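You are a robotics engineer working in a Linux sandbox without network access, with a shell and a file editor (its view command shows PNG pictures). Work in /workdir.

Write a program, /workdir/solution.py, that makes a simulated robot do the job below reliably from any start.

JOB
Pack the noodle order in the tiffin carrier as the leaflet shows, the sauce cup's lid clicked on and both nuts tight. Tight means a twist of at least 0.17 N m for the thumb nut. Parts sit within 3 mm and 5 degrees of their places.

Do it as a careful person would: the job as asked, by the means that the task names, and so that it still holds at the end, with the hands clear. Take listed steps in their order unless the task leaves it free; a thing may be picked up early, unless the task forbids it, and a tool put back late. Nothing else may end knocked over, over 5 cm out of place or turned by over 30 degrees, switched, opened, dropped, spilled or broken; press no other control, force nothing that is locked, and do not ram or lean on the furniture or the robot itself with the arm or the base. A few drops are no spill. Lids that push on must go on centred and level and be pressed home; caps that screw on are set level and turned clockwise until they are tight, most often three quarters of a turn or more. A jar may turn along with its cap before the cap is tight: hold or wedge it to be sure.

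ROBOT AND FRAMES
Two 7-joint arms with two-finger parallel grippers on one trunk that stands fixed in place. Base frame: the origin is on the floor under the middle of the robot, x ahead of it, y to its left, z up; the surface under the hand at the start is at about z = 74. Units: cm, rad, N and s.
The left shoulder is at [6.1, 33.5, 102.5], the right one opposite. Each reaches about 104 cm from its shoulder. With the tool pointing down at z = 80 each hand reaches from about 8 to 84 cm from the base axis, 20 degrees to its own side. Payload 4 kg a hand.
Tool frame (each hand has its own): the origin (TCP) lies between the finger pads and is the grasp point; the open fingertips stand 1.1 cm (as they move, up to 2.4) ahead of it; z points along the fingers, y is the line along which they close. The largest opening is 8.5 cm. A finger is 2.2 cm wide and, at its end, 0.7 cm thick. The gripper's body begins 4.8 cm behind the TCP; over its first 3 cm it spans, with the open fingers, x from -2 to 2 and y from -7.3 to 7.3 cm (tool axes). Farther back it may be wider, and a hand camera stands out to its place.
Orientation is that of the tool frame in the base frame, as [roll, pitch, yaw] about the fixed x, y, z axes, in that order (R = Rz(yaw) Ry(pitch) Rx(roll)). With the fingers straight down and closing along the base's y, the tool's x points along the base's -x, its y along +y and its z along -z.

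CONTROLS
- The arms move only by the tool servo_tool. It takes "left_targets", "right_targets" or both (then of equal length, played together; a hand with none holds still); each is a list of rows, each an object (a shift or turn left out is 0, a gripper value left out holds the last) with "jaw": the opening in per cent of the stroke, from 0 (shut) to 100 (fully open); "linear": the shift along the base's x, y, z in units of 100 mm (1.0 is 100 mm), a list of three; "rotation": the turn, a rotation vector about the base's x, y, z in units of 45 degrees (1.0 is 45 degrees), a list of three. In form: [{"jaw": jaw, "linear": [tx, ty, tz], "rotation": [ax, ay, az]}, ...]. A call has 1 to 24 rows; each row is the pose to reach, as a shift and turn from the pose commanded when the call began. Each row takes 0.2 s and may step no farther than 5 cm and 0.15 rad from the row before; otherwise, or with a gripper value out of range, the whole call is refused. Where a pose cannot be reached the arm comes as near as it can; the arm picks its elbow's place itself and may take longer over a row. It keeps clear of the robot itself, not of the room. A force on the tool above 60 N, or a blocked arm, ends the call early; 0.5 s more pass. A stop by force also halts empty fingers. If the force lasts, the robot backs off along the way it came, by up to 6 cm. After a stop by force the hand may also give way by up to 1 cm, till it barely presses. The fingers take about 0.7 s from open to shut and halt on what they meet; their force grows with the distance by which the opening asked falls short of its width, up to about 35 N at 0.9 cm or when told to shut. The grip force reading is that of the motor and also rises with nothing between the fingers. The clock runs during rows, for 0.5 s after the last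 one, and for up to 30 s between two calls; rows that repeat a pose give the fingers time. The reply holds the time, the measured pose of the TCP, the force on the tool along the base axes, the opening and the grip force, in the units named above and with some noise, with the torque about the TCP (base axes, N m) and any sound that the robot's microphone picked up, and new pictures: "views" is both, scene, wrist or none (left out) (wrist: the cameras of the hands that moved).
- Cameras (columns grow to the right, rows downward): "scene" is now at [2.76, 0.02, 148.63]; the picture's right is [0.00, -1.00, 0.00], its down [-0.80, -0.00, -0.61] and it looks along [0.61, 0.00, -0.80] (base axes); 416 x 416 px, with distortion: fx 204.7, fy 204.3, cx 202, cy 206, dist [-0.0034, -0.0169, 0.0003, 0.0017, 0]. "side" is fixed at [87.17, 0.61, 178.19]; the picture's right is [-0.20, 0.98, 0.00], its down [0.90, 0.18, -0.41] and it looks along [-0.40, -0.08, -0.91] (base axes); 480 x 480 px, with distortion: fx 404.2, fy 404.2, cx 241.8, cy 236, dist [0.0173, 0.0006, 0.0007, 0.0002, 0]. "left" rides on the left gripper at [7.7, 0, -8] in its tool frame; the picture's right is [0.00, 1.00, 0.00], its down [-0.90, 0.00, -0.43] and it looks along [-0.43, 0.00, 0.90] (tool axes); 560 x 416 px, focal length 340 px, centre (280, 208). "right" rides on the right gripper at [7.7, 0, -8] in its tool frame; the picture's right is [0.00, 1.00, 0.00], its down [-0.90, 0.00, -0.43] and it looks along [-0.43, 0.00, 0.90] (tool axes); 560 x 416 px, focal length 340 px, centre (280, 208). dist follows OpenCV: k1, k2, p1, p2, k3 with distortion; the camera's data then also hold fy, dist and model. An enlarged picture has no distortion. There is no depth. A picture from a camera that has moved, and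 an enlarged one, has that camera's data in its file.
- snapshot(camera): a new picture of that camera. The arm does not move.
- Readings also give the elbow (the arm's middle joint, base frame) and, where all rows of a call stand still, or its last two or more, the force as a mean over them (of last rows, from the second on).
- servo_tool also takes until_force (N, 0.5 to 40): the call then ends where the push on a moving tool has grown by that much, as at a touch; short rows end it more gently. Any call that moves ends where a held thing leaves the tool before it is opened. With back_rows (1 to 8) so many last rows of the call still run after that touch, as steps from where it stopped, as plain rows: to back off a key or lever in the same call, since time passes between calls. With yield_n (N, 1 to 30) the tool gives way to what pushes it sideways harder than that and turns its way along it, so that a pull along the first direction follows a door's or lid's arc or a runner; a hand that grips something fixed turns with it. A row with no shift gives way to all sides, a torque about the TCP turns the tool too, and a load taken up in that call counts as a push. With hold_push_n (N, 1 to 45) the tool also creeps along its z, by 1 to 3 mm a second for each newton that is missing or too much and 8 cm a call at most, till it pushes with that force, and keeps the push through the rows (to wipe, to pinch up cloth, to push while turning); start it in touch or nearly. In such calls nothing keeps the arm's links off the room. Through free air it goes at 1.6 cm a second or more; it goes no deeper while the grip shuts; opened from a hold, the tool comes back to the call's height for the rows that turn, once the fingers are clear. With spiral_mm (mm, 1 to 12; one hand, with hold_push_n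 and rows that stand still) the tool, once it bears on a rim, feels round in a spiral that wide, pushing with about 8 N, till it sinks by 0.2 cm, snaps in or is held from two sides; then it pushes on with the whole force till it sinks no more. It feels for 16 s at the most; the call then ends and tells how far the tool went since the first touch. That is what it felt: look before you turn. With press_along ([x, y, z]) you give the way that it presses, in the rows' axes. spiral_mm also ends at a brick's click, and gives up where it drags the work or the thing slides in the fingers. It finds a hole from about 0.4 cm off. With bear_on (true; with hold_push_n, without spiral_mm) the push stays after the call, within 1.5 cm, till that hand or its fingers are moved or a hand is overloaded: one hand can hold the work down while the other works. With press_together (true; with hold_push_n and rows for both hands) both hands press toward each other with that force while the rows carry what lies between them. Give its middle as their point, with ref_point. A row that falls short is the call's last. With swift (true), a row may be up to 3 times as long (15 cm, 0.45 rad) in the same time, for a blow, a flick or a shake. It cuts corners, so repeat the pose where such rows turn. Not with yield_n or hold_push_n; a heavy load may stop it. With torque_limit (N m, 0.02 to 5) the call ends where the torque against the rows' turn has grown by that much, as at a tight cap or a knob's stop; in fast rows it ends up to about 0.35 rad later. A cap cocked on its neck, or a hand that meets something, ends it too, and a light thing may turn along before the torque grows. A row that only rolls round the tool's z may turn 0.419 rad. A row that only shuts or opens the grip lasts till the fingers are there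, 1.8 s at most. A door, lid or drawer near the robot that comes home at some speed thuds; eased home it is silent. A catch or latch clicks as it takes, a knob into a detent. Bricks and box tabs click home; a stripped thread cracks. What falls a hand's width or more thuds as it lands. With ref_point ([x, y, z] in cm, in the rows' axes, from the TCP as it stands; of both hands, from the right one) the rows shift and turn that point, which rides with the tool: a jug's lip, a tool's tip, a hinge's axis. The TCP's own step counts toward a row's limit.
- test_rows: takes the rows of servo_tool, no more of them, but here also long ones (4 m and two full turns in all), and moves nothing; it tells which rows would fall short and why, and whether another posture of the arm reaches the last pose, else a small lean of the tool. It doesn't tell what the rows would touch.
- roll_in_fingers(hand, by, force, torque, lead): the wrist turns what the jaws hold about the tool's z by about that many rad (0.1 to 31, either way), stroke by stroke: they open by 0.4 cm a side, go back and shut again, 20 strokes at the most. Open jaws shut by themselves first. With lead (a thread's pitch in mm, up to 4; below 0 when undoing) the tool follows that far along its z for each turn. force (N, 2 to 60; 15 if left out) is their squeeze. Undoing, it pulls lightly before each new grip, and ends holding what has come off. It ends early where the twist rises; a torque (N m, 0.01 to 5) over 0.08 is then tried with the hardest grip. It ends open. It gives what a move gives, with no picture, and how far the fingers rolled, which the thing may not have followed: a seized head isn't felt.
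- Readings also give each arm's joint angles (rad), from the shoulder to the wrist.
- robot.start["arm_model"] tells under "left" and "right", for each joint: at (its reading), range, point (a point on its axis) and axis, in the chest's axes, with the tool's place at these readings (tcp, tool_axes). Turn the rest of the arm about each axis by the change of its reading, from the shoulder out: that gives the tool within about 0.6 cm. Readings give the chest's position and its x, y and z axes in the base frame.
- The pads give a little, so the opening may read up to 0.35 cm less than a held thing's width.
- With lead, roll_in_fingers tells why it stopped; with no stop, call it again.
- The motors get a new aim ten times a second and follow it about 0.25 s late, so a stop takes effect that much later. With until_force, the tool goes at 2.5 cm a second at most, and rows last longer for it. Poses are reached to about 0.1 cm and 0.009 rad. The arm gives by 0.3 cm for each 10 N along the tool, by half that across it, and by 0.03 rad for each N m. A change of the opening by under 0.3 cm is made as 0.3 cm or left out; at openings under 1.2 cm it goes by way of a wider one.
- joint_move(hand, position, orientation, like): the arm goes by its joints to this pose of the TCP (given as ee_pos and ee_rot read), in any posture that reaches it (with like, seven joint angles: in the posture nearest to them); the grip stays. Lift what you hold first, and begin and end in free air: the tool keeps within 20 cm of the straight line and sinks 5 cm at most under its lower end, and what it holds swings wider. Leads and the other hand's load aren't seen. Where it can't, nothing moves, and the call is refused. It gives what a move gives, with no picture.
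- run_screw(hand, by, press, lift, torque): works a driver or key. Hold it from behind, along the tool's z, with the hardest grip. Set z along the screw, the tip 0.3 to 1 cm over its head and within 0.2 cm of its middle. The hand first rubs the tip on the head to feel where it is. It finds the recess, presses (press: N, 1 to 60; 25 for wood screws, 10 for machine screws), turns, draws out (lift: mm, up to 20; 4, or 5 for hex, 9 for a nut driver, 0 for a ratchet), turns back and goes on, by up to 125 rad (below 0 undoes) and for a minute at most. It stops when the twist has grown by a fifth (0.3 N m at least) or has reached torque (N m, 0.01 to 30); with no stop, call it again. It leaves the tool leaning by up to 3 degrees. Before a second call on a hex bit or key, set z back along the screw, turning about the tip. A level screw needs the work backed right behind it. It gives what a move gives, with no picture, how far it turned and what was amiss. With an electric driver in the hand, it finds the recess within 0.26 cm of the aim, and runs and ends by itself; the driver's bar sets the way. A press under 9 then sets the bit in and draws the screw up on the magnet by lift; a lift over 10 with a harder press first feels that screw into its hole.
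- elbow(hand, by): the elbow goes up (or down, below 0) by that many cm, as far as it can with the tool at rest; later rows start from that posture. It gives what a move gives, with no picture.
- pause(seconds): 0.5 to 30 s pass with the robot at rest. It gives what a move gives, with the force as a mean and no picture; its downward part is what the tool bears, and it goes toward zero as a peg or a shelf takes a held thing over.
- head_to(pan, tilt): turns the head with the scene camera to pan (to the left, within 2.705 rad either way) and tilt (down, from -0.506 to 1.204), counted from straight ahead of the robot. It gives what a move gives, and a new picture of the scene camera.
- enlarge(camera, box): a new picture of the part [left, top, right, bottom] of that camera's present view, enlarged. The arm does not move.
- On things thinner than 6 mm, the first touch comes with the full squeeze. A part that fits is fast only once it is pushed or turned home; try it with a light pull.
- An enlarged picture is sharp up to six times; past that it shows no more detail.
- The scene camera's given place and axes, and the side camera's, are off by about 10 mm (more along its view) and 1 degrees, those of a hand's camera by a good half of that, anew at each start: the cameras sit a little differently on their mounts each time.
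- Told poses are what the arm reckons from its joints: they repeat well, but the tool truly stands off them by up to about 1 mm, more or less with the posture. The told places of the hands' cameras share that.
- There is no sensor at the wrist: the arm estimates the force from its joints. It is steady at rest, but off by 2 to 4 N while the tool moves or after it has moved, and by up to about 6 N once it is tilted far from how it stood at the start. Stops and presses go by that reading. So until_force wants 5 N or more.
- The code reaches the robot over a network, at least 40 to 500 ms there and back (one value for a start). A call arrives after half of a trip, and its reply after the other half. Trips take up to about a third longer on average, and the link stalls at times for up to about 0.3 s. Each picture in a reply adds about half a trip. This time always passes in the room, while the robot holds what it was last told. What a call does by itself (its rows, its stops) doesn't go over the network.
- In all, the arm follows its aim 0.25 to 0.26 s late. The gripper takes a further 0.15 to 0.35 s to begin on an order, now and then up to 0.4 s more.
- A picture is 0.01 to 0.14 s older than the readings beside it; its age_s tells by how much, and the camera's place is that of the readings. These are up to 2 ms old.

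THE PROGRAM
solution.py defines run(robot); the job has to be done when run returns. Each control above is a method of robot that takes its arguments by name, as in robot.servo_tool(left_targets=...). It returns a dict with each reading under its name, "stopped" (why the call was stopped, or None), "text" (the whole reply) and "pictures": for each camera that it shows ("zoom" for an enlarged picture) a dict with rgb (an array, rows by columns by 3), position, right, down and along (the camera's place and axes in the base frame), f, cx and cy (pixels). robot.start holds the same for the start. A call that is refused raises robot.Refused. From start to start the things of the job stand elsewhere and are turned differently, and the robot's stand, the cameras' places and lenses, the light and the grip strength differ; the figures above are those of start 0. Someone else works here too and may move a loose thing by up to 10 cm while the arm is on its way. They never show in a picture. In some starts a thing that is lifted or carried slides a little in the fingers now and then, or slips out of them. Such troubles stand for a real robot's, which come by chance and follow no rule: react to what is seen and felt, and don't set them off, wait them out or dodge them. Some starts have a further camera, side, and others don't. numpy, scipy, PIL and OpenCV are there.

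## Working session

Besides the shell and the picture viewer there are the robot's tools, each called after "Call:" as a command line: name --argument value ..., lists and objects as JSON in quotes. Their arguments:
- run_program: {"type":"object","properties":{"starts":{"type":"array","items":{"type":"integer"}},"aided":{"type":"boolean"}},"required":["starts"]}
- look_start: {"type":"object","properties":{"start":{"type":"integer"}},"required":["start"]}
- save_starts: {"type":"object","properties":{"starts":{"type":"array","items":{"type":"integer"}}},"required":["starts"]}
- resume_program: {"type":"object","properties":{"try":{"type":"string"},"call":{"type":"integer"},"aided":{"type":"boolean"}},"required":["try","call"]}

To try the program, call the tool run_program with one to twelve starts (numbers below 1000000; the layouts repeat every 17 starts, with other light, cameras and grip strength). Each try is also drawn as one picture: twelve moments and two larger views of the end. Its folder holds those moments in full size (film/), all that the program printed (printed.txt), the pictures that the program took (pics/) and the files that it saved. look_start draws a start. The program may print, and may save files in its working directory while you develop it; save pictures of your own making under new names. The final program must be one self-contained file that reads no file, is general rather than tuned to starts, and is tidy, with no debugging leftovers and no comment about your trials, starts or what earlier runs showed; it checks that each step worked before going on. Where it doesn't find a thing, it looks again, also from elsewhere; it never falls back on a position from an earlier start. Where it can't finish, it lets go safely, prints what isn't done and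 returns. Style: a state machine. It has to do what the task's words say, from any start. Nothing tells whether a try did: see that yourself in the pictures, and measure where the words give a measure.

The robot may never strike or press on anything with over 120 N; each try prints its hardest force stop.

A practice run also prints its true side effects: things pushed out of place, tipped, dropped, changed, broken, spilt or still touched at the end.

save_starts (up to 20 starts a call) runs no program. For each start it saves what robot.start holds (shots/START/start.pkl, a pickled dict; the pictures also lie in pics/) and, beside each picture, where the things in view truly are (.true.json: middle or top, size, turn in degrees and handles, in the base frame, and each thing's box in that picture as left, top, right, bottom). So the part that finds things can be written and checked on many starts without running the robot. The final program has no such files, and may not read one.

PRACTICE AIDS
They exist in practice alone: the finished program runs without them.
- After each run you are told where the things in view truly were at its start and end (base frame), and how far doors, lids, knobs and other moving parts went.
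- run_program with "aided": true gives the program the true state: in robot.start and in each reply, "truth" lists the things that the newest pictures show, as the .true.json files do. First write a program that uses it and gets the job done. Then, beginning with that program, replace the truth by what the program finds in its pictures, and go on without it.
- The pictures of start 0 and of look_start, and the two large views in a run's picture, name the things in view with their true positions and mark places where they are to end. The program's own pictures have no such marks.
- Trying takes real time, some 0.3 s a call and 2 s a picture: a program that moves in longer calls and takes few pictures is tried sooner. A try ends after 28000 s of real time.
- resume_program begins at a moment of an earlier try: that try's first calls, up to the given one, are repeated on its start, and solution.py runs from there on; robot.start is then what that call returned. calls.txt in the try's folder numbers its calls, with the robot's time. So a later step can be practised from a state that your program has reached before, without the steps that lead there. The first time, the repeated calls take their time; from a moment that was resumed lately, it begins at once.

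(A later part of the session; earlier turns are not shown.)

```bash
cd /workdir; cat dev/src/30_view.py dev/src/40_parts.py
```

```text
# ---------------------------------------------------------------- pictures and outlines
#
# An outline is an array with one row for each sample of an edge: its point, its tangent and
# its polarity (1: brighter on the outer side, -1: darker there, 0: either).

def ring(centre, radius, count, polarity=0):
    angle = (np.arange(count) + 0.5) * TURN / count
    cos, sin, zero = np.cos(angle), np.sin(angle), np.zeros(count)
    return np.c_[np.array(centre) + radius * np.c_[cos, sin, zero], -sin, cos, zero, zero + polarity]


def line(a, b, count, polarity=0):
    a, b = vec(*a), vec(*b)
    share = (np.arange(count)[:, None] + 0.5) / count
    return np.c_[a + share * (b - a), np.tile(unit(b - a), (count, 1)), np.full(count, polarity)]


def flank(edges, radius, eye):
    """One side of a tube round these edges, as it is seen from the eye."""
    edges = edges.copy()
    edges[:, :3] += radius * unit(np.cross(edges[:, :3] - eye, edges[:, 3:6]))
    return edges


def ball(centre, radius, count, eye, polarity=0):
    edges = ring((0, 0, 0), radius, count, polarity)
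    facing = turned(lean_between(UP, unit(eye - centre)))
    return np.c_[edges[:, :3] @ facing.T + centre, edges[:, 3:6] @ facing.T, edges[:, 6]]


def drum(low, high, count, eye, polarity=0):
    """The silhouette of an upright drum from above; low and high are the (radius, height) of its ends."""
    foot, top = (ring((0, 0, z), radius, count, polarity) for radius, z in (low, high))
    near = ((eye - top[:, :3]) * top[:, :3])[:, :2].sum(1) > (high[0] - low[0]) * high[0] * (eye[2] - high[1]) / (high[1] - low[1])
    return np.where(near[:, None], foot, top)


def plate_end(side, inner, outer, half_width, z, count):
    """The three free edges of a flat tab on the x axis."""
    corners = [(side * x, side * y, z) for x, y in
               ((inner, -half_width), (outer, -half_width), (outer, half_width), (inner, half_width))]
    return np.vstack([line(a, b, count) for a, b in zip(corners, corners[1:])])


def hidden_by_box(points, eye, low, high):
    ray = points - eye
    ray = np.where(abs(ray) < 1e-6, 1e-6, ray)
    a, b = (vec(*low) - eye) / ray, (vec(*high) - eye) / ray
    enter, leave = np.minimum(a, b).max(-1), np.maximum(a, b).min(-1)
    return (enter < leave) & (enter < 1) & (leave > 0)


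def hidden_by_drum(points, eye, radius, top):
    """Which points an upright drum at the origin hides from an eye above it."""
    ray = eye - points
    rise = np.clip((top - points[:, 2]) / np.maximum(ray[:, 2], 1e-6), 0, 1)
    nearest = -(points[:, :2] * ray[:, :2]).sum(1) / np.maximum((ray[:, :2] ** 2).sum(1), 1e-9)
    passing = points[:, :2] + np.clip(nearest, 0, rise)[:, None] * ray[:, :2]
    return (points[:, 2] < top) & (np.linalg.norm(passing, axis=1) < radius)


def hidden_by_gripper(points, opening):
    """Which points, in tool axes, the fingers hide from the hand's camera."""
    half, tip = opening / 2, tips_ahead(opening)
    hidden = np.zeros(points.shape[:-1], bool)
    for side in (1, -1):
        for depth, inner, outer, back, front in ((1.2, -0.1, 1.45, tip - 4.0, tip + 0.1), (1.6, -0.1, 3.4, -9, tip - 3.6)):
            ends = sorted((side * (half + inner), side * (half + outer)))
            hidden |= hidden_by_box(points, CAMERA.p, (-depth, ends[0], back), (depth, ends[1], front))
    return hidden


class View:
    """A picture of a hand's camera, with the pose and the opening of that hand."""

    def __init__(self, picture, tool, mount, opening):
        self.rgb = np.ascontiguousarray(picture['rgb'])
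        self.f, self.centre = picture['f'], vec(picture['cx'], picture['cy']) - 0.5
        self.tool, self.mount, self.opening = tool, mount, opening
        self.log = cv2.GaussianBlur(np.log(self.rgb.astype(np.float32) + 25), (0, 0), 0.7)

    @property
    def camera(self):
        return self.tool @ self.mount

    def project(self, points):
        q = self.camera.inv()(points)
        return self.centre + self.f * q[..., :2] / np.maximum(q[..., 2:], 0.1)

    def framed(self, points):
        pixels = self.project(points)
        return ((pixels > 3) & (pixels < vec(*self.rgb.shape[1::-1]) - 4)).all(-1)

    def shows(self, points):
        return self.framed(points) & ~hidden_by_gripper(self.tool.inv()(points), self.opening)

    def sample(self, image, pixels):
        pixels = pixels.astype(np.float32)
        return cv2.remap(image, pixels[..., 0], pixels[..., 1], cv2.INTER_LINEAR, borderMode=cv2.BORDER_REPLICATE)

    def contrast(self, pixels, normals, polarity, offsets):
        """The strength of an edge at these offsets, half a pixel apart, along each normal."""
        steps = np.r_[offsets[0] - 0.5, offsets, offsets[-1] + 0.5]
        centres = pixels[:, None] + steps[:, None] * normals[:, None]
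        along = 1.5 * np.c_[-normals[:, 1], normals[:, 0]][:, None]
        profile = sum(self.sample(self.log, centres + k * along) for k in (-1, 0, 1)) / 3
        slope = profile[:, 2:] - profile[:, :-2]
        return np.where(polarity[:, None] * slope.sum(2) < 0, 0, np.linalg.norm(slope, axis=2))


class Trace:
    """An outline laid over a view."""

    def __init__(self, outline, pose, view, own=False):
        camera = view.camera
        edges = outline(pose.inv()(camera.p))
        points = pose(edges[:, :3])
        seen = view.framed(points) if own else view.shows(points)
        self.view, self.points, self.polarity = view, points[seen], edges[seen, 6]
        self.share = seen.mean()
        self.pixels = view.project(self.points)
        outward = np.cross(self.points - camera.p, edges[seen, 3:6] @ pose.R.T) @ camera.R
        self.normals = unit(outward[:, :2])
        self.scale = view.f / camera.inv()(self.points)[:, 2]          # pixels to the cm
        self.gain = self.scale[:, None] * (outward / np.linalg.norm(outward[:, :2], axis=1, keepdims=True)) @ camera.R.T

    def match(self, reach):
        """The offset (pixels) and the strength of the likeliest edge within reach (cm) of each sample."""
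        span = reach * float(np.median(self.scale)) + 1.5
        offsets = np.arange(-math.ceil(span), math.ceil(span) + 0.1, 0.5)
        strength = self.view.contrast(self.pixels, self.normals, self.polarity, offsets)
        middle = strength[:, 1:-1]
        peaks = np.where((middle >= strength[:, :-2]) & (middle > strength[:, 2:]), middle, 0)
        best = (np.sqrt(peaks) * np.exp(-(offsets[1:-1] / span) ** 2)).argmax(1)
        before, top, after = (strength[np.arange(len(best)), best + k] for k in range(3))
        shift = 0.25 * (before - after) / np.minimum(before - 2 * top + after, -1e-6)
        return offsets[best + 1] + np.clip(shift, -0.5, 0.5), peaks[np.arange(len(best)), best], span

    def measure(self, reach):
        """Matches the samples to edges; returns the share of them that lies on one already."""
        self.miss, strength, span = self.match(reach)
        self.trust = np.clip((strength - 0.012) / 0.05, 0, 1)
        self.spread = np.full(len(strength), max(0.6, span / 5))
        self.borne_out = (abs(self.miss) < 0.8 + 0.02 * self.scale) & (strength > 0.03)
        return self

    def rows(self, frame):
        """How far each sample moves in the picture for a shift along and a turn about the frame's axes."""
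        return np.c_[self.gain @ frame.R, np.cross(self.points - frame.p, self.gain) @ frame.R]


def robust_step(traces, rows, slack, so_far):
    """The change of the unknowns that brings most samples onto their edges."""
    rows, slack = np.vstack(rows), np.maximum(vec(*slack), 1e-7)
    miss, trust, spread = (np.concatenate([getattr(t, name) for t in traces]) for name in ('miss', 'trust', 'spread'))
    step = np.zeros(len(slack))
    for softness in (3, 2, 1, 1, 1):
        weight = trust / (1 + ((miss - rows @ step) / (softness * spread)) ** 2) ** 2 / (2 * spread) ** 2
        step = np.linalg.solve(rows.T @ (rows * weight[:, None]) + np.diag(slack ** -2),
                               rows.T @ (weight * miss) - so_far / slack ** 2)
    return step


def nudged(pose, frame, step):
    return frame @ Pose(step[:3], turned(step[3:])) @ frame.inv() @ pose


def support(traces):
    return float(np.concatenate([t.borne_out for t in traces]).mean()) if traces else 0.0


def fit(jobs, pose, slack, reaches, frame=None, own=False):
    """Moves a thing until its outlines lie on the edges in the views.

    jobs holds pairs of an outline and a view. slack tells how far the thing may be off along and
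    about the frame's axes (cm, rad). Returns the pose and the share of the outline that edges bear out.
    """
    frame = frame or Pose(pose.p)
    so_far, traces = np.zeros(6), []
    for reach in reaches:
        traces = [Trace(outline, pose, view, own) for outline, view in jobs]
        traces = [t.measure(reach) for t in traces if len(t.points) > 3]
        if traces:
            step = robust_step(traces, [t.rows(frame) for t in traces], slack, so_far)
            pose, frame, so_far = nudged(pose, frame, step), frame.moved(frame.R @ step[:3]), so_far + step
    return pose, support(traces)


def evidence(outline, pose, view, shifts, blur, own=False):
    """How well the outline lies on edges, give or take blur (cm), for each shift of the thing."""
    trace = Trace(outline, pose, view, own)
    if len(trace.points) < 4:
        return np.zeros(len(shifts))
    width = max(1.0, blur * float(np.median(trace.scale)))
    image = cv2.GaussianBlur(view.log, (0, 0), 0.6 * width)
    pixels = view.project(trace.points + shifts[:, None])
    slope = view.sample(image, pixels + width * trace.normals) - view.sample(image, pixels - width * trace.normals)
    strength = np.where(trace.polarity * slope.sum(2) < 0, 0, np.linalg.norm(slope, axis=2))
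    return np.sqrt(np.minimum(strength, 0.5)).mean(1)


def lattice(extent, step, *directions):
    """Shifts along the directions, up to the extent either way."""
    ticks = np.arange(-extent, extent + step / 2, step)
    return np.array(list(itertools.product(ticks, repeat=len(directions)))) @ np.array(directions)


# ---------------------------------------------------------------- the cameras' mounts

def pad_outline(shut):
    """The edges of the light strips on the finger pads, in tool axes."""
    half, top = (0.07, -1.34) if shut else (4.41, -2.65)
    edges = []
    for s in (1, -1):
        inner, outer = s * half, s * (half + 0.5)
        edges += [line((1.1, inner, top + 0.1), (1.1, inner, top + 3.1), 24, s),
                  line((1.1, outer, top + 0.2), (1.1, outer, top + 2.3), 18, -s),
                  line((1.1, inner + s * 0.08, top), (1.1, outer - s * 0.08, top), 10, -s)]
        if shut:
            edges.append(line((1.1, outer + s * 0.05, top + 2.54), (1.1, outer + s * 0.35, top + 2.54), 10, -s))
        else:
            edges.append(line((1.1, inner - s * 0.25, top - 0.31), (1.1, inner + s * 0.05, top - 0.31), 6, -s))
    edges = np.vstack(edges)
    return lambda eye: edges


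def mount_from_pads(shut_view, open_views):
    """How the camera sits on the hand, from where it sees the finger pads."""
    tool = shut_view.tool
    for view in open_views:
        view.tool = tool
    across, along = tool.R[:, 1], tool.R @ unit(vec(1.1, 0, 0) - CAMERA.p)
    shifts = lattice(1.6, 0.04, across, np.cross(across, along))
    pads = tool.moved(shifts[evidence(pad_outline(True), tool, shut_view, shifts, 0.05, True).argmax()])
    shifts = lattice(1.6, 0.04, unit(pads(vec(1.1, 0, 0)) - shut_view.camera.p))
    score = sum(evidence(pad_outline(False), pads, view, shifts, 0.08, True) for view in open_views)
    jobs = [(pad_outline(True), shut_view)] + [(pad_outline(False), view) for view in open_views]
    pads, share = fit(jobs, pads.moved(shifts[score.argmax()]), [1, 1, 1, 0.03, 0.03, 0.03],
                        [0.25, 0.2, 0.15, 0.1, 0.05, 0.03, 0.02], own=True)
    return pads.inv() @ shut_view.camera, jobs, share


def refined_mount(mount, pad_jobs, outline, pose, views):
    """Adds views of a thing at rest from several sides, which settle the camera's tilt."""
    so_far, traces = np.zeros(12), []
    slack = [0.3] * 3 + [0.02] * 3 + [2, 2, 0.15, 0, 0, 0.3]
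    for reach in (0.6, 0.4, 0.3, 0.2, 0.12, 0.08, 0.05, 0.04):
        for view in views + [view for _, view in pad_jobs]:
            view.mount = mount
        pads = [Trace(pad, view.tool, view, True).measure(min(reach, 0.15)) for pad, view in pad_jobs]
        traces = [Trace(outline, pose, view).measure(reach) for view in views]
        rows = [np.c_[-t.rows(t.view.tool), t.rows(Pose(pose.p)) * (t in traces)] for t in pads + traces]
        step = robust_step(pads + traces, rows, slack, so_far)
        mount, pose = nudged(mount, Pose((0, 0, 0)), step[:6]), nudged(pose, Pose(pose.p), step[6:])
        so_far += step
    return mount, pose, support(traces)


# ---------------------------------------------------------------- the parts
#
# Each part has its origin in the middle of its underside, z up and x along its length.

TABLE = 74.0
ROD_X, ROD_RADIUS, ROD_TOP = 6.8, 0.29, 19.3
BASE_TOP = 0.83
TIN_RADIUS, TIN_TOP, TIN_FLOOR, TIN_PITCH, EAR_TOP = 5.43, 5.2, 0.7, 4.8, 4.18
BALL_RADIUS, BALL_PITCH = 1.27, 2.45
CUP_TOP, CAP_TOP, NUT_TOP, NEST_TOP = 2.85, 1.0, 1.4, 2.9
BAR_TOP, GRIP_AXIS = 2.1, 6.22
BOARD_TOP = 0.8
SIDES = (1, -1)


def rim_outline(eye):
    return flank(ring((0, 0, 5.05), 5.28, 96, -1), -0.147, eye)


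def ear_outline(eye):
    ears = np.vstack([e for s in SIDES for e in (ring((s * ROD_X, 0, EAR_TOP), 0.425, 16),
                                                 plate_end(s, 5.9, 7.9, 1.1, EAR_TOP, 8))])
    return ears[~hidden_by_drum(ears[:, :3], eye, 5.5, 5.3)]


def tin_outline(eye):
    return np.vstack([rim_outline(eye), ear_outline(eye)])


def rod_outline(eye, low=1.5, high=17.5, count=16):
    return np.vstack([flank(line((s * ROD_X, 0, low), (s * ROD_X, 0, high), count), k * ROD_RADIUS, eye)
                      for s in SIDES for k in SIDES])


def base_outline(eye):
    return np.vstack([ring((0, 0, BASE_TOP), 5.58, 64)] + [plate_end(s, 5.7, 8.08, 1.27, 0.78, 7) for s in SIDES])


def frame_outline(eye):
    return np.vstack([base_outline(eye), rod_outline(eye)])


def handle_outline(eye):
    bar = np.vstack([e for s in SIDES for e in (ring((s * ROD_X, 0, BAR_TOP), 0.38, 16),
                                                plate_end(s, 3.6, 8.0, 1.19, BAR_TOP, 10))])
    bar = bar[~hidden_by_box(bar[:, :3], eye, (-3.4, -0.85, 5.4), (3.4, 0.85, 7.05))]
    grip = line((-2, 0, GRIP_AXIS), (2, 0, GRIP_AXIS), 14)
    return np.vstack([bar] + [flank(grip, s * 0.78, eye) for s in SIDES])


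def lid_outline(eye):
    edge = ring((0, 0, 0.72), 5.43, 80)
    return np.vstack([edge, drum((0.9, 1.0), (0.9, 2.3), 24, eye, 1)])


def cup_outline(eye):
    return ring((0, 0, CUP_TOP), 2.46, 60, -1)


def cap_outline(eye):
    return drum((2.75, 0.02), (2.75, 0.9), 60, eye)


def nut_outline(eye):
    return np.vstack([drum((1.19, 0.1), (1.19, 1.3), 40, eye, 1), ring((0, 0, NUT_TOP), 0.31, 16, 1)])


def skewer_outline(eye):
    centres = [vec(k * BALL_PITCH, 0, BALL_RADIUS) for k in (-1, 0, 1)]
    edges = [ball(centre, BALL_RADIUS, 36, eye) for centre in centres]
    for k, (centre, own) in enumerate(zip(centres, edges)):
        sight = unit(own[:, :3] - eye)
        apart = [np.linalg.norm(np.cross(other - eye, sight), axis=1) for other in centres if other is not centre]
        edges[k] = own[np.min(apart, axis=0) > 1.1 * BALL_RADIUS]
    return np.vstack(edges)


def nest_outline(eye):
    return drum((2.6, 0.7), (2.5, 2.1), 48, eye)


def board_outline(eye):
    return np.vstack([plate_end(s, 0, 10, 4.25, BOARD_TOP, 16) for s in SIDES])


def block(low, high, rounding=0.0):
    """A box with rounded upright edges: its middle, its half sizes and that radius."""
    low, high = np.minimum(low, high), np.maximum(low, high)
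    return np.r_[(low + high) / 2, (high - low) / 2, rounding]


def puck(radius, low, high, x=0.0):
    return block((x - radius, -radius, low), (x + radius, radius, high), radius)


def skin_of(hull):
    """Points on the upper and the upright faces of these blocks."""
    points = []
    for *middle, half_x, half_y, half_z, rounding in hull:
        ticks = [np.linspace(-half, half, math.ceil(2 * half / 1.3) + 1) for half in (half_x, half_y, half_z)]
        grid = np.array(list(itertools.product(*ticks)))
        grid = grid[(abs(grid[:, 0]) == half_x) | (abs(grid[:, 1]) == half_y) | (grid[:, 2] == half_z)]
        if rounding:
            grid[:, :2] *= (abs(grid[:, :2]).max(1) / np.maximum(np.linalg.norm(grid[:, :2], axis=1), 1e-6))[:, None]
        points.append(grid + middle)
    return np.vstack(points)


class Grip:
    """A way to take a part: the tool's pose in the part's axes, the part's width there and the room to leave."""

    def __init__(self, point, tips, yaw, width, room, pitch=0.0):
        axes = rz(yaw) @ DOWN @ turned([0, pitch, 0])
        sunk = tips_ahead(width) * math.cos(pitch) + 1.1 * abs(math.sin(pitch)) if pitch else tips_ahead(width)
        back = (point[2] - tips - sunk) / math.cos(pitch)
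        self.pose = Pose(vec(*point) + axes[:, 2] * back, axes)
        self.width, self.opening, self.yaw, self.pitch = width, min(STROKE, width + 2 * room), yaw, pitch


class Shape:
    """What is known beforehand of a kind of part."""

    def __init__(self, outline, hull, period, grips=(), skin=None):
        self.outline, self.hull, self.period, self.grips = outline, np.array(hull), period, grips
        self.skin = skin_of(self.hull) if skin is None else skin
        self.radius = float(np.linalg.norm(self.skin[:, :2], axis=1).max())
        self.height = float(self.skin[:, 2].max())


ALL_ROUND = np.arange(24) * TURN / 24
EITHER_WAY = (0.0, math.pi)
PITCHES = (0.0, 0.35, -0.35, 0.7, -0.7)


def round_grips(height, tips, width, room):
    return [Grip((0, 0, height), tips, yaw, width, room, pitch) for pitch in PITCHES for yaw in ALL_ROUND]


FRAME = Shape(frame_outline,
              [puck(5.58, 0, BASE_TOP), block((-8.1, -1.3, 0), (8.1, 1.3, 0.8))]
              + [puck(0.3, 0, ROD_TOP, s * ROD_X) for s in SIDES], math.pi,
              [Grip((s * ROD_X, 0, 16.5), 14.8, yaw, 0.58, 1.5, pitch)
               for pitch in PITCHES[:3] for s in SIDES for yaw in ALL_ROUND[::2]])
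TIN = Shape(tin_outline, [puck(TIN_RADIUS, 0, TIN_TOP), block((-7.9, -1.1, 4.0), (7.9, 1.1, EAR_TOP))], math.pi,
            [Grip(5.2 * heading(s * math.pi / 2 + off) + 3.8 * UP, 2.0, off + flip, 0.2, 1.2, pitch)
             for pitch in PITCHES for off in (0.0, 0.45, -0.45, 0.9, -0.9) for s in SIDES for flip in EITHER_WAY],
            np.vstack([ring((0, 0, z), radius, 40)[:, :3] for radius, z in ((5.13, 5.1), (5.43, 5.1), (5.3, 3), (5.3, 1))]
                      + [plate_end(s, 5.4, 7.9, 1.1, EAR_TOP, 3)[:, :3] for s in SIDES]))
SKEWER = Shape(skewer_outline, [block((-4.6, -1.3, 0), (4.6, 1.3, 2.6))], math.pi,
               [Grip((0, 0, BALL_RADIUS), 0.85, flip + s * 0.32, 2.5, 1.0, pitch)
                for pitch in PITCHES for flip in EITHER_WAY for s in SIDES])
NEST = Shape(nest_outline, [puck(2.65, 0, NEST_TOP)], 0, round_grips(1.8, 1.0, 5.2, 1.0))
CUP = Shape(cup_outline, [puck(2.46, 0, CUP_TOP)], 0, round_grips(2.4, 1.1, 4.9, 1.0))
CAP = Shape(cap_outline, [puck(2.75, 0, CAP_TOP)], 0, round_grips(0.6, 0.2, 5.5, 1.0))
LID = Shape(lid_outline, [puck(5.43, 0, 0.9), puck(0.9, 0, 2.4)], 0, round_grips(1.8, 1.15, 1.8, 1.2))
HANDLE = Shape(handle_outline, [block((-8, -1.2, 0), (8, 1.2, BAR_TOP)), block((-3.3, -0.8, BAR_TOP), (3.3, 0.8, 7.0))],
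               math.pi, [Grip((0, 0, GRIP_AXIS), 4.4, flip, 1.56, 1.3, pitch) for pitch in PITCHES for flip in EITHER_WAY])
NUT = Shape(nut_outline, [puck(1.2, 0, NUT_TOP)], 0, round_grips(0.85, 0.3, 2.4, 1.1))
BOARD = Shape(board_outline, [block((-10, -4.25, 0), (10, 4.25, BOARD_TOP))], math.pi)


class Part:
    """A thing on the table and where it was last seen."""

    def __init__(self, name, shape):
        self.name, self.shape = name, shape
        self.pose = None
        self.packed = False
```

```bash
cd /workdir; cat dev/src/60_plan.py dev/t_mech.py dev/t_data.py dev/lab.py dev/data.py dev/build.py dev/lg.sh
```

```text
# ---------------------------------------------------------------- room to move

def gripper_hull(opening):
    """The gripper with its camera and the wrist, as blocks in tool axes."""
    half, tip = opening / 2, tips_ahead(opening)
    hull = [block((-2.0, -7.4, -10), (2.0, 7.4, -4.8)), puck(3.9, -22, -9.8), puck(4.8, -36, -22),
            block((-5.4, -1.6, -12.2), (-3.0, 1.6, -8.1)), block((6.2, -1.25, -11.6), (9.8, 1.25, -8.0)),
            block((3.5, -0.6, -12.6), (7.0, 0.6, -10)), block((0, -4.5, -17.2), (7.9, 4.5, -14.1))]
    for s in SIDES:
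        for depth, outer, back, front in ((1.1, 0.7, 0.7, 0), (1.1, 1.35, 4.2, 0.7), (1.45, 2.9, 5.0, 4.15),
                                          (1.45, min(4.2, 7.4 - half), 7.3, 4.8)):
            hull.append(block((-depth, s * half, tip - back), (depth, s * (half + outer), tip - front)))
    return np.array(hull)


def gap(hull, pose, points):
    """The least distance from the points to the hull at this pose."""
    local = pose.inv()(points)
    local = local[(abs(local[:, :2]) < 14).all(1) & (local[:, 2] < (hull[:, 2] + hull[:, 5]).max() + 4)]
    if not len(local):
        return 4.0
    beyond = abs(local[:, None] - hull[:, :3]) - hull[:, 3:6]
    corner = beyond[..., :2] + hull[:, 6:]
    across = np.linalg.norm(np.maximum(corner, 0), axis=-1) + np.minimum(corner.max(-1), 0) - hull[:, 6]
    outside = np.hypot(np.maximum(across, 0), np.maximum(beyond[..., 2], 0))
    return min(4.0, float((outside + np.minimum(np.maximum(across, beyond[..., 2]), 0)).min()))


class Clearance:
    """Tells how near a hand, with what it carries, comes to the things on the table."""

    def __init__(self, points, opening, load=None, held=None):
        self.points, self.hull, self.load, self.held = points, gripper_hull(opening), load, held

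    def __call__(self, pose):
        least = gap(self.hull, pose, self.points)
        if self.load is not None:
            least = min(least, gap(self.load.hull, pose @ self.held, self.points))
        return least


def route(arm, goal, clearance):
    """Corner poses that lead the hand to the goal, well clear of things and within reach."""
    start = arm.pose
    wanted = min(1.5, clearance(start) - 0.15, clearance(goal) - 0.15)
    least_margin = min(0.5, arm.margin(start) - 0.3, arm.margin(goal) - 0.3)
    low = max(start.p[2], goal.p[2])

    def drawn_in(pose, height, by):
        return pose.at_height(height).moved(-by * heading(bearing(pose.p - arm.shoulder)))

    def works(goals):
        rows = arm.path(goals, 2.0, 0.15, True)
        return (all(arm.stretch(row) > least_margin for row in rows)
                and all(clearance(row) > wanted for row in rows[::-1]))

    options = [[start.at_height(low), goal.at_height(low), goal]]
    for height in np.arange(low + 3, max(low + 4, TABLE + 38), 3):
        options.append([start.at_height(height), goal.at_height(height), goal])
    for height, by, first, last in itertools.product((low, low + 6, TABLE + 30, TABLE + 36), (10, 20), (0, 6), (0, 6)):
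        if height >= low:
            options.append([start.up(first), drawn_in(start, max(height, start.p[2] + first), by),
                            drawn_in(goal, max(height, goal.p[2] + last), by), goal.up(last), goal])
    for goals in options:
        if works(goals):
            return goals
    raise Setback('the %s arm has no free way' % arm.side)


def viewpoints(arm, target, distance, clearance, pitches=(0.0, 0.25, 0.5)):
    """Poses from which the camera sees the target in the middle of its picture, the handiest first."""
    poses = []
    for pitch, yaw in itertools.product(pitches, ALL_ROUND):
        axes = rz(yaw) @ DOWN @ turned([0, -pitch, 0])
        pose = Pose(target - axes @ CAMERA(vec(0, 0, distance)), axes)
        if arm.margin(pose) > 1.5 and clearance(pose) > 2.5:
            poses.append((abs(arm.wound_yaw(pose) - arm.yaw_now()) + 8 * pitch + norm(pose.p - arm.pose.p) / 30, pose))
    return [pose for _, pose in sorted(poses, key=lambda entry: entry[0])]


NAMES={'tiffin frame':FRAME,'green tin':TIN,'yellow tin':TIN,'red tin':TIN,'meatball skewer':SKEWER,'noodle nest':NEST,'chilli sauce cup':CUP,'tiffin lid':LID,'carrying handle':HANDLE,'cup lid':CAP,'thumb nut':NUT,'serving board':BOARD}
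def backed(pose,d): return pose.moved(-d*pose.R[:,2])
class Cell:
    def __init__(s,robot):
        s.robot=robot;s.arms={k:Arm(robot,k) for k in('left','right')};s.P={}
        s.learn(robot.start['truth'])
    def learn(s,truth):
        for t in truth or []:
            if t['name'] in NAMES:
                n=t['name']
                if n=='thumb nut':
                    old=[k for k,p in s.P.items() if k.startswith('nut') and norm(p.pose.p[:2]-t['centre'][:2])<2]
                    if old or 'nut1' in s.P: continue
                    n='nut1' if 'nut0' in s.P else 'nut0'
                sh=NAMES[t['name']];p=s.P.setdefault(n,Part(n,sh))
                if not p.packed: p.pose=upright([*t['centre'][:2],max(74,t['centre'][2]-sh.height/2) if sh in(SKEWER,NEST) else 74],rad(t['yaw']))
    def truth(s,*names):
        for t in _TRUTH.get('now') or []:
            if t['name'] in names: dbg('   TRUTH',t['name'],t['centre'],t['yaw'],t['tilt'],t['foot_top_z'])
    def pts(s,*without): return np.vstack([p.pose(p.shape.skin) for p in s.P.values() if p not in without])
    def park(s,A):
        A.move(*route(A,tool_pose([40,A.sign*40,108],A.yaw_now() if A.margin(tool_pose([40,A.sign*40,108],A.yaw_now()))>2 else math.pi),Clearance(s.pts(),8.5)),jaw=8.6);A.raise_elbow()
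    def use(s,side):
        for B in s.arms.values():
            if B.side!=side and abs(B.pose.p[1])<35: s.park(B)
        return s.arms[side]
    def calibrate(s,A,part):
        _TAG[0]='pads'
        o=[A.enlarge(vec(130,326),220),A.enlarge(vec(430,326),220)]
        A.grip(0,6);sh=A.enlarge(vec(280,297),180);A.grip(8.6,6)
        A.mount,jobs,share=mount_from_pads(sh,o);dbg('pads',A.mount.p-CAMERA.p,rotvec_of(A.mount.R@CAMERA.R.T)*1000,share)
        _TAG[0]='calib';views=[];c=Clearance(s.pts(),8.5)
        for k,d in enumerate((22,30,22,30)):
            vs=viewpoints(A,part.pose.p+5*UP,d,c)
            v=vs[0] if not k else min(vs,key=lambda q:abs(wrap(yaw_and_lean(q)[0]-y0-(0,1,2,3)[k]*sg*1.2))+2*norm(yaw_and_lean(q)[1]))
            if not k: y0=A.wound_yaw(v);sg=1 if y0<math.pi else -1
            A.move(*route(A,v,c),rest=1);views.append(A.zoom(part.pose(part.shape.skin)))
        A.mount,part.pose,share=refined_mount(A.mount,jobs,tin_outline,part.pose,views);dbg('mount',A.mount.p-CAMERA.p,rotvec_of(A.mount.R@CAMERA.R.T)*1000,share,part.pose)
    def takes(s,A,part,ok=lambda g:g.pitch==0):
        out=[];pts=s.pts(part)
        for g in filter(ok,part.shape.grips):
            q=part.pose@g.pose;m=min(A.margin(q),A.margin(backed(q,8)))
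            if m>.8:
                c=Clearance(pts,g.opening);r=min(c(backed(q,d)) for d in(0,4))
                if r>.4: out.append((min(m,4)+2*min(r,2)-.3*abs(A.wound_yaw(q)-A.yaw_now()),g))
        return [g for _,g in sorted(out,key=lambda e:-e[0])]
    def pick(s,A,part,g,squeeze=0,slack=(1,1,.1,0,0,.15)):
        for k in range(3):
            _TAG[0]=part.name
            A.move(*route(A,backed(part.pose@g.pose,9),Clearance(s.pts(),8.5)),jaw=8.6,rest=1);A.raise_elbow()
            v=A.zoom(part.pose(part.shape.skin),20);s.truth(part.name)
            sl=slack if part.shape.period else slack[:5]+(0,)
            pose,share=fit([(part.shape.outline,v)],part.pose,sl,[.6,.4,.25,.15,.08,.05]);dbg('fit',part.name,part.pose,pose,share);part.pose=pose
            q=pose@g.pose;up=part.pose.p[2]+part.shape.height+.8+tips_ahead(g.opening)-q.p[2]
            A.move(q.up(up),jaw=g.opening,rest=3)
            v=A.zoom(part.pose(part.shape.skin),20)
            pose,share=fit([(part.shape.outline,v)],part.pose,sl,[.3,.15,.08,.05]);dbg('late fit',pose,share)
            if share>.4 and norm(pose.p-part.pose.p)<.6: break
            A.move(q.up(9));A.snapshot();s.learn([t for t in _TRUTH['now'] if t['name']==part.name])
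        part.pose=pose;q=pose@g.pose
        r=A.play(A.path([q],1,.1,False)+[q],until_force=8)
        A.grip(squeeze,6)
        held=A.pose.inv()@part.pose
        if part.shape is TIN:
            sy=np.sign(held.p[1]);held=Pose([0,sy*5.16,held.p[2]],turned([sy*.007,0,0])@held.R)
        A.move(A.pose.up(4),step=1,rest=1)
        return s.inhand(A,part,held)
    def setin(s,side,part,z,squeeze,release,ok=lambda g:True,theta=None,touch=0,tcp=None):
        A=s.use(side);F=s.P['tiffin frame'];best=None
        for g in s.takes(A,part,lambda g:g.pitch==0 and ok(g))[:4]:
            yaws=EITHER_WAY if theta is None else [k*rad(theta)+f-g.yaw for k in SIDES for f in EITHER_WAY]
            for y in yaws:
                m=min(A.margin(F.pose@upright([0,0,22],y)@g.pose),4)
                if best is None or m>best[0]+.5: best=(m,g,y)
        m,g,y=best;dbg('plan',part.name,m)
        held=s.pick(A,part,g,squeeze)
        if part.shape is not SKEWER: held=Pose(held.p,g.pose.inv().R)
        at=lambda h:F.pose@upright([0,0,h],y)@held.inv()
        A.move(*route(A,at(20.5),Clearance(s.pts(part),g.width,part.shape,held)),rest=1)
        goal=at(z)
        if tcp: goal=goal.at_height(74+tcp)
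        A.move(goal.up(3.5),step=2,rest=1,wind=False);_TAG[0]='over '+part.name;A.snapshot();A.still()
        goal=Pose(goal.p,A.pose.R).up(-touch)
        A.play(A.path([goal],.5,.1,False)+[goal]*2,until_force=6);dbg('bottom at',(A.pose@held).p[2]-74);A.snapshot();s.truth(part.name)
        A.grip(release,5);part.packed=True;part.pose=F.pose@upright([0,0,z],y)
        A.move(A.pose.up(4),step=1,rest=1,wind=False);A.snapshot();s.truth(part.name)
        if part.shape is CAP:
            A.grip(0,5);top=Pose(F.pose([0,0,z+CAP_TOP+2.44]),A.pose.R)
            A.move(top.up(.6),step=1,rest=1,wind=False)
            for f in (8,8,8):
                A.play(A.path([A.pose.up(-1.6)],.2,.1,False),until_force=f);A.still();A.snapshot();s.truth(part.name,'chilli sauce cup')
        A.move(A.pose.at_height(max(A.pose.p[2],97)),rest=1,wind=False);A.snapshot();s.truth(part.name,'tiffin frame')
    def inhand(s,A,part,held):
        _TAG[0]='held '+part.name
        v=A.snapshot() if part.shape in(TIN,HANDLE,LID,FRAME,SKEWER) else A.zoom(A.pose(held(part.shape.skin)),15);s.truth(part.name)
        pose,share=fit([(part.shape.outline,v)],A.pose@held,[.03,.02,.03,.003,.005,.006] if part.shape is TIN else [.3,.05,.2,.03,.03,.01] if part.shape is HANDLE else [.3,.1,.1,.02,.02,.05],[.1,.05,.03] if part.shape is TIN else [.3,.2,.1,.05,.03],A.pose)
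        h=A.pose.inv()@pose;dbg('held',share,pose,'shift',h.p-held.p,rotvec_of(h.R@held.R.T)*1000)
        return h
    def rods(s,A,q):
        F=s.P['tiffin frame'];_TAG[0]='rods'
        A.move(*route(A,q,Clearance(s.pts(),8.5)),jaw=8.6,rest=1)
        v=A.snapshot();vs=[v]+[A.zoom(F.pose([[k*ROD_X,0,19.3],[k*ROD_X,0,16]]),20) for k in SIDES];s.truth('tiffin frame')
        pose,share=fit([(lambda e:rod_outline(e,13,17.8),v) for v in vs],F.pose,[1,1,0,0,0,.1],[.4,.3,.2,.1,.05,.03]);dbg('rods',F.pose,pose,share);F.pose=pose
    def thread(s,side,part,z,ear):
        A=s.use(side);F=s.P['tiffin frame'];best=None
        for g in s.takes(A,part,lambda g:g.pitch==0 and abs(wrap(g.yaw,math.pi))<.01):
            for flip in EITHER_WAY:
                q=F.pose@upright([0,0,ROD_TOP-ear+4],flip)@g.pose
                m=min(A.margin(q),6)
                if best is None or m>best[0]+.5: best=(m,g,flip,q)
        m,g,flip,q=best;dbg('plan',part.name,m)
        s.rods(A,q)
        held=s.pick(A,part,g)
        at=lambda h:F.pose@upright([0,0,h],flip)@held.inv()
        A.move(*route(A,at(ROD_TOP-ear+4),Clearance(s.pts(part),1,part.shape,held)),rest=1)
        held=s.inhand(A,part,held)
        near=min(SIDES,key=lambda k:norm(F.pose([k*ROD_X,0,19])-(A.pose@CAMERA).p))
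        _TAG[0]='tip';A.zoom(F.pose([[near*ROD_X,0,19.3],[near*ROD_X,0,19.3+4]]),20)
        A.move(at(ROD_TOP-ear+2),step=1,rest=1,wind=False)
        def down(h,**k):
            want=F.pose@upright([0,0,h],flip);now=A.pose@held;hole=vec(0,0,ear)
            q=A.pose.moved(want(hole)-now(hole));dbg('  off',(want.inv()@now).p,rotvec_of(want.R.T@now.R)*1000)
            n=math.ceil(norm(q.p-A.pose.p)/1);rows=[Pose([*q.p[:2],zz],q.R) for zz in np.linspace(A.pose.p[2],q.p[2],n+1)[1:]]
            return A.play(rows+rows[-1:]*2,**k)
        down(ROD_TOP-ear+.8);_TAG[0]='tip';A.zoom(F.pose([[near*ROD_X,0,19.3]]),40)
        down(ROD_TOP-ear-1.0,until_force=6);_TAG[0]='tip';A.zoom(F.pose([[near*ROD_X,0,19.3]]),40)
        s.inhand(A,part,held)
        r=down(z-(.1 if part.shape is TIN else 1),until_force=6);dbg('seat at',(A.pose@held).p[2]-74);A.still()
        s.inhand(A,part,held);part.pose=F.pose@upright([0,0,z],flip);part.packed=True
        A.grip(g.opening,4);A.move(A.pose.at_height(max(A.pose.p[2]+6,98)),rest=1);_TAG[0]='after';A.snapshot();s.truth(part.name,'tiffin frame')
        return A
def run(robot):
    C=Cell(robot);P=C.P
    for A in C.arms.values(): A.move(A.pose.at_height(108));C.park(A)
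    C.calibrate(C.use('right'),P['yellow tin']);C.learn(_TRUTH['now'])
    C.calibrate(C.use('left'),P['green tin'])
    A=C.thread('left',P['green tin'],BASE_TOP,EAR_TOP)
    Z=lambda k:BASE_TOP+k*TIN_PITCH
    C.setin('left',P['meatball skewer'],Z(0)+.7,2.2,3.3,tcp=5.4)
    C.thread('right',P['yellow tin'],Z(1),EAR_TOP)
    C.setin('right',P['noodle nest'],Z(1)+.7,4.9,6.1,theta=45,touch=.0)
    C.thread('left',P['red tin'],Z(2),EAR_TOP)
    C.setin('right',P['chilli sauce cup'],Z(2)+.7,4.5,5.9,theta=30,touch=.1)
    C.setin('right',P['cup lid'],Z(2)+.7+2.2,5.2,6.3,theta=30,touch=.1)
    C.setin('right',P['tiffin lid'],Z(3),0,4,theta=30,touch=.6)
    C.thread('left',P['carrying handle'],Z(3)+.8,BAR_TOP)
    A=C.use('right');F=P['tiffin frame'].pose
    dbg('STATE',{k:(A.mount.p.round(4).tolist(),rotvec_of(A.mount.R).round(5).tolist()) for k,A in C.arms.items()},F)
    k=min(SIDES,key=lambda k:F([k,0,0])[1]);q=max((F@tool_pose([k*ROD_X,0,24],y) for y in EITHER_WAY),key=A.margin)
    A.move(*route(A,q,Clearance(C.pts(),8.5)),jaw=8.6,rest=1);_TAG[0]='nut';A.snapshot();A.zoom(F([[k*ROD_X,0,19]]),40)
    part=P['nut0'];held=C.pick(A,part,C.takes(A,part)[0])
    held=Pose(held.p,DOWN);at=lambda h:Pose(F([k*ROD_X,0,h])-q.R@held.p,q.R)
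    A.move(*route(A,at(22),Clearance(C.pts(part),2.4,NUT,held)),rest=1);A.snapshot();A.zoom(F([[k*ROD_X,0,19],[k*ROD_X,0,23]]),30)
    A.move(at(20),step=1,rest=1);A.zoom(F([[k*ROD_X,0,19],[k*ROD_X,0,21]]),30);dbg('HELD',held.p,F([k*ROD_X,0,0]))

NAMES={'tiffin frame':FRAME,'green tin':TIN,'yellow tin':TIN,'red tin':TIN,'meatball skewer':SKEWER,'noodle nest':NEST,'chilli sauce cup':CUP,'tiffin lid':LID,'carrying handle':HANDLE,'cup lid':CAP,'thumb nut':NUT,'serving board':BOARD}
SURVEY={'left':((40,38,-45),(63,38,-35),(58,14,-40),(38,14,-55)),'right':((40,-46,45),(65,-46,30),(62,-22,45),(38,-22,55))}
def run(robot):
    arms={s:Arm(robot,s) for s in('left','right')}
    for A in arms.values(): A.move(A.pose.at_height(106),tool_pose([40,A.sign*42,106],A.sign*-rad(45)))
    for A in arms.values():
        A.read(arms['right'].reply);A.raise_elbow()
        _TAG[0]='pads'
        o=[A.enlarge(vec(130,326),220),A.enlarge(vec(430,326),220)]
        A.grip(0,6);sh=A.enlarge(vec(280,297),180);A.grip(8.6,6)
        A.mount,jobs,share=mount_from_pads(sh,o);dbg('pads',share)
        _TAG[0]='survey'
        for x,y,yaw in SURVEY[A.side]:
            A.move(tool_pose([x,y,106],rad(yaw)),rest=1);A.snapshot()
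        A.move(tool_pose([40,A.sign*42,106],A.sign*-rad(45)))
# offline access to the sources: from lab import *
import glob,pickle,os,sys
_src=''.join(open(f).read() for f in sorted(glob.glob('/workdir/dev/src/*.py')) if '05_debug' not in f)
QUIET=[False]
def dbg(*a):
    if not QUIET[0]: print(*a)
_TAG=['']
open('/tmp/all_src.py','w').write(_src)
exec(compile(_src,'/tmp/all_src.py','exec'))
np.set_printoptions(precision=3,suppress=True,linewidth=170)
def load(run):
    path=glob.glob('/workdir/runs/%s*/views.pkl'%run)[0] if not os.path.exists(run) else run
    out=[]
    with open(path,'rb') as f:
        while True:
            try: d=pickle.load(f)
            except EOFError: break
            v=View(dict(rgb=cv2.imdecode(d['png'],1),f=d['f'],cx=d['c'][0]+.5,cy=d['c'][1]+.5),Pose(*d['tool']),Pose(*d['mount']) if 'mount' in d else CAMERA,d['opening'])
            v.call,v.tag,v.side,v.truth=d['call'],d['tag'],d['side'],d['truth'];out.append(v)
    return out
def overlay(view,items,sc=1,own=False,gamma=1):
    im=cv2.resize(view.rgb[...,::-1].copy(),None,fx=sc,fy=sc,interpolation=cv2.INTER_CUBIC)
    if gamma!=1: im=(255*(im/255.)**gamma).astype('uint8')
    for outline,pose in items:
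        t=Trace(outline,pose,view,own)
        for p,pol in zip(t.pixels,t.polarity):
            cv2.circle(im,tuple((((p+.5)*sc-.5)*16).astype(int)),14,{0:(255,0,255),1:(0,255,0),-1:(255,255,0)}[int(pol)],-1,cv2.LINE_AA,4)
    cv2.putText(im,'%s %s'%(getattr(view,'call',''),getattr(view,'tag','')),(3,14),0,.45,(0,255,255),1)
    return im
def sheet(ims,cols=3,out='/workdir/pics/m.png',sc=1):
    ims=list(ims);h=max(i.shape[0] for i in ims);w=max(i.shape[1] for i in ims)
    M=np.zeros((-(-len(ims)//cols)*h,cols*w,3),np.uint8)
    for k,i in enumerate(ims): M[k//cols*h:k//cols*h+i.shape[0],k%cols*w:k%cols*w+i.shape[1]]=i
    cv2.imwrite(out,cv2.resize(M,None,fx=sc,fy=sc,interpolation=cv2.INTER_AREA))
from lab import *
NAMES={'tiffin frame':FRAME,'green tin':TIN,'yellow tin':TIN,'red tin':TIN,'meatball skewer':SKEWER,'noodle nest':NEST,'chilli sauce cup':CUP,'tiffin lid':LID,'carrying handle':HANDLE,'cup lid':CAP,'thumb nut':NUT,'serving board':BOARD}
def truth_of(views):
    T={}
    for v in views:
        for t in v.truth or []:
            n=t['name']
            if n=='thumb nut':
                n='thumb nut' if 'thumb nut' not in T or norm(vec(*T['thumb nut']['centre'])-t['centre'])<1 else 'thumb nut 2'
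            T.setdefault(n,t)
    return T
def survey(s):
    V=[v for v in load(glob.glob('/workdir/runs/02[56]_start%d/views.pkl'%s)[0])]
    return [v for v in V if v.tag=='survey'],truth_of(V)
def tpose(t): return upright([*t['centre'][:2],t['foot_top_z'][0]],rad(t['yaw']))
import sys,glob,re
# build.py [final] [test.py]
final='final' in sys.argv
extra=[a for a in sys.argv[1:] if a.endswith('.py')]
s=''.join(open(f).read() for f in sorted(glob.glob('/workdir/dev/src/*.py'))+extra)
if final:
    s='\n'.join(l for l in s.split('\n') if not l.rstrip().endswith('#D'))
    s=re.sub(r'\n{4,}','\n\n\n',s).strip('\n')+'\n'
open('/workdir/solution.py','w').write(s)
compile(s,'solution.py','exec')
#!/bin/bash
# lg.sh run from to [grep]
awk -v a=$2 -v b=$3 '$1>=a && $1<=b' /workdir/runs/$1*/log.txt | sed -E 's/q467.*sw [-0-9]*//; s/([0-9]\.[0-9]{3})[0-9]+/\1/g; s/ +/ /g; s/\[ /[/g; s/ \]/]/g' | grep -E "${4:-.}" | cut -c1-${W:-230}
```

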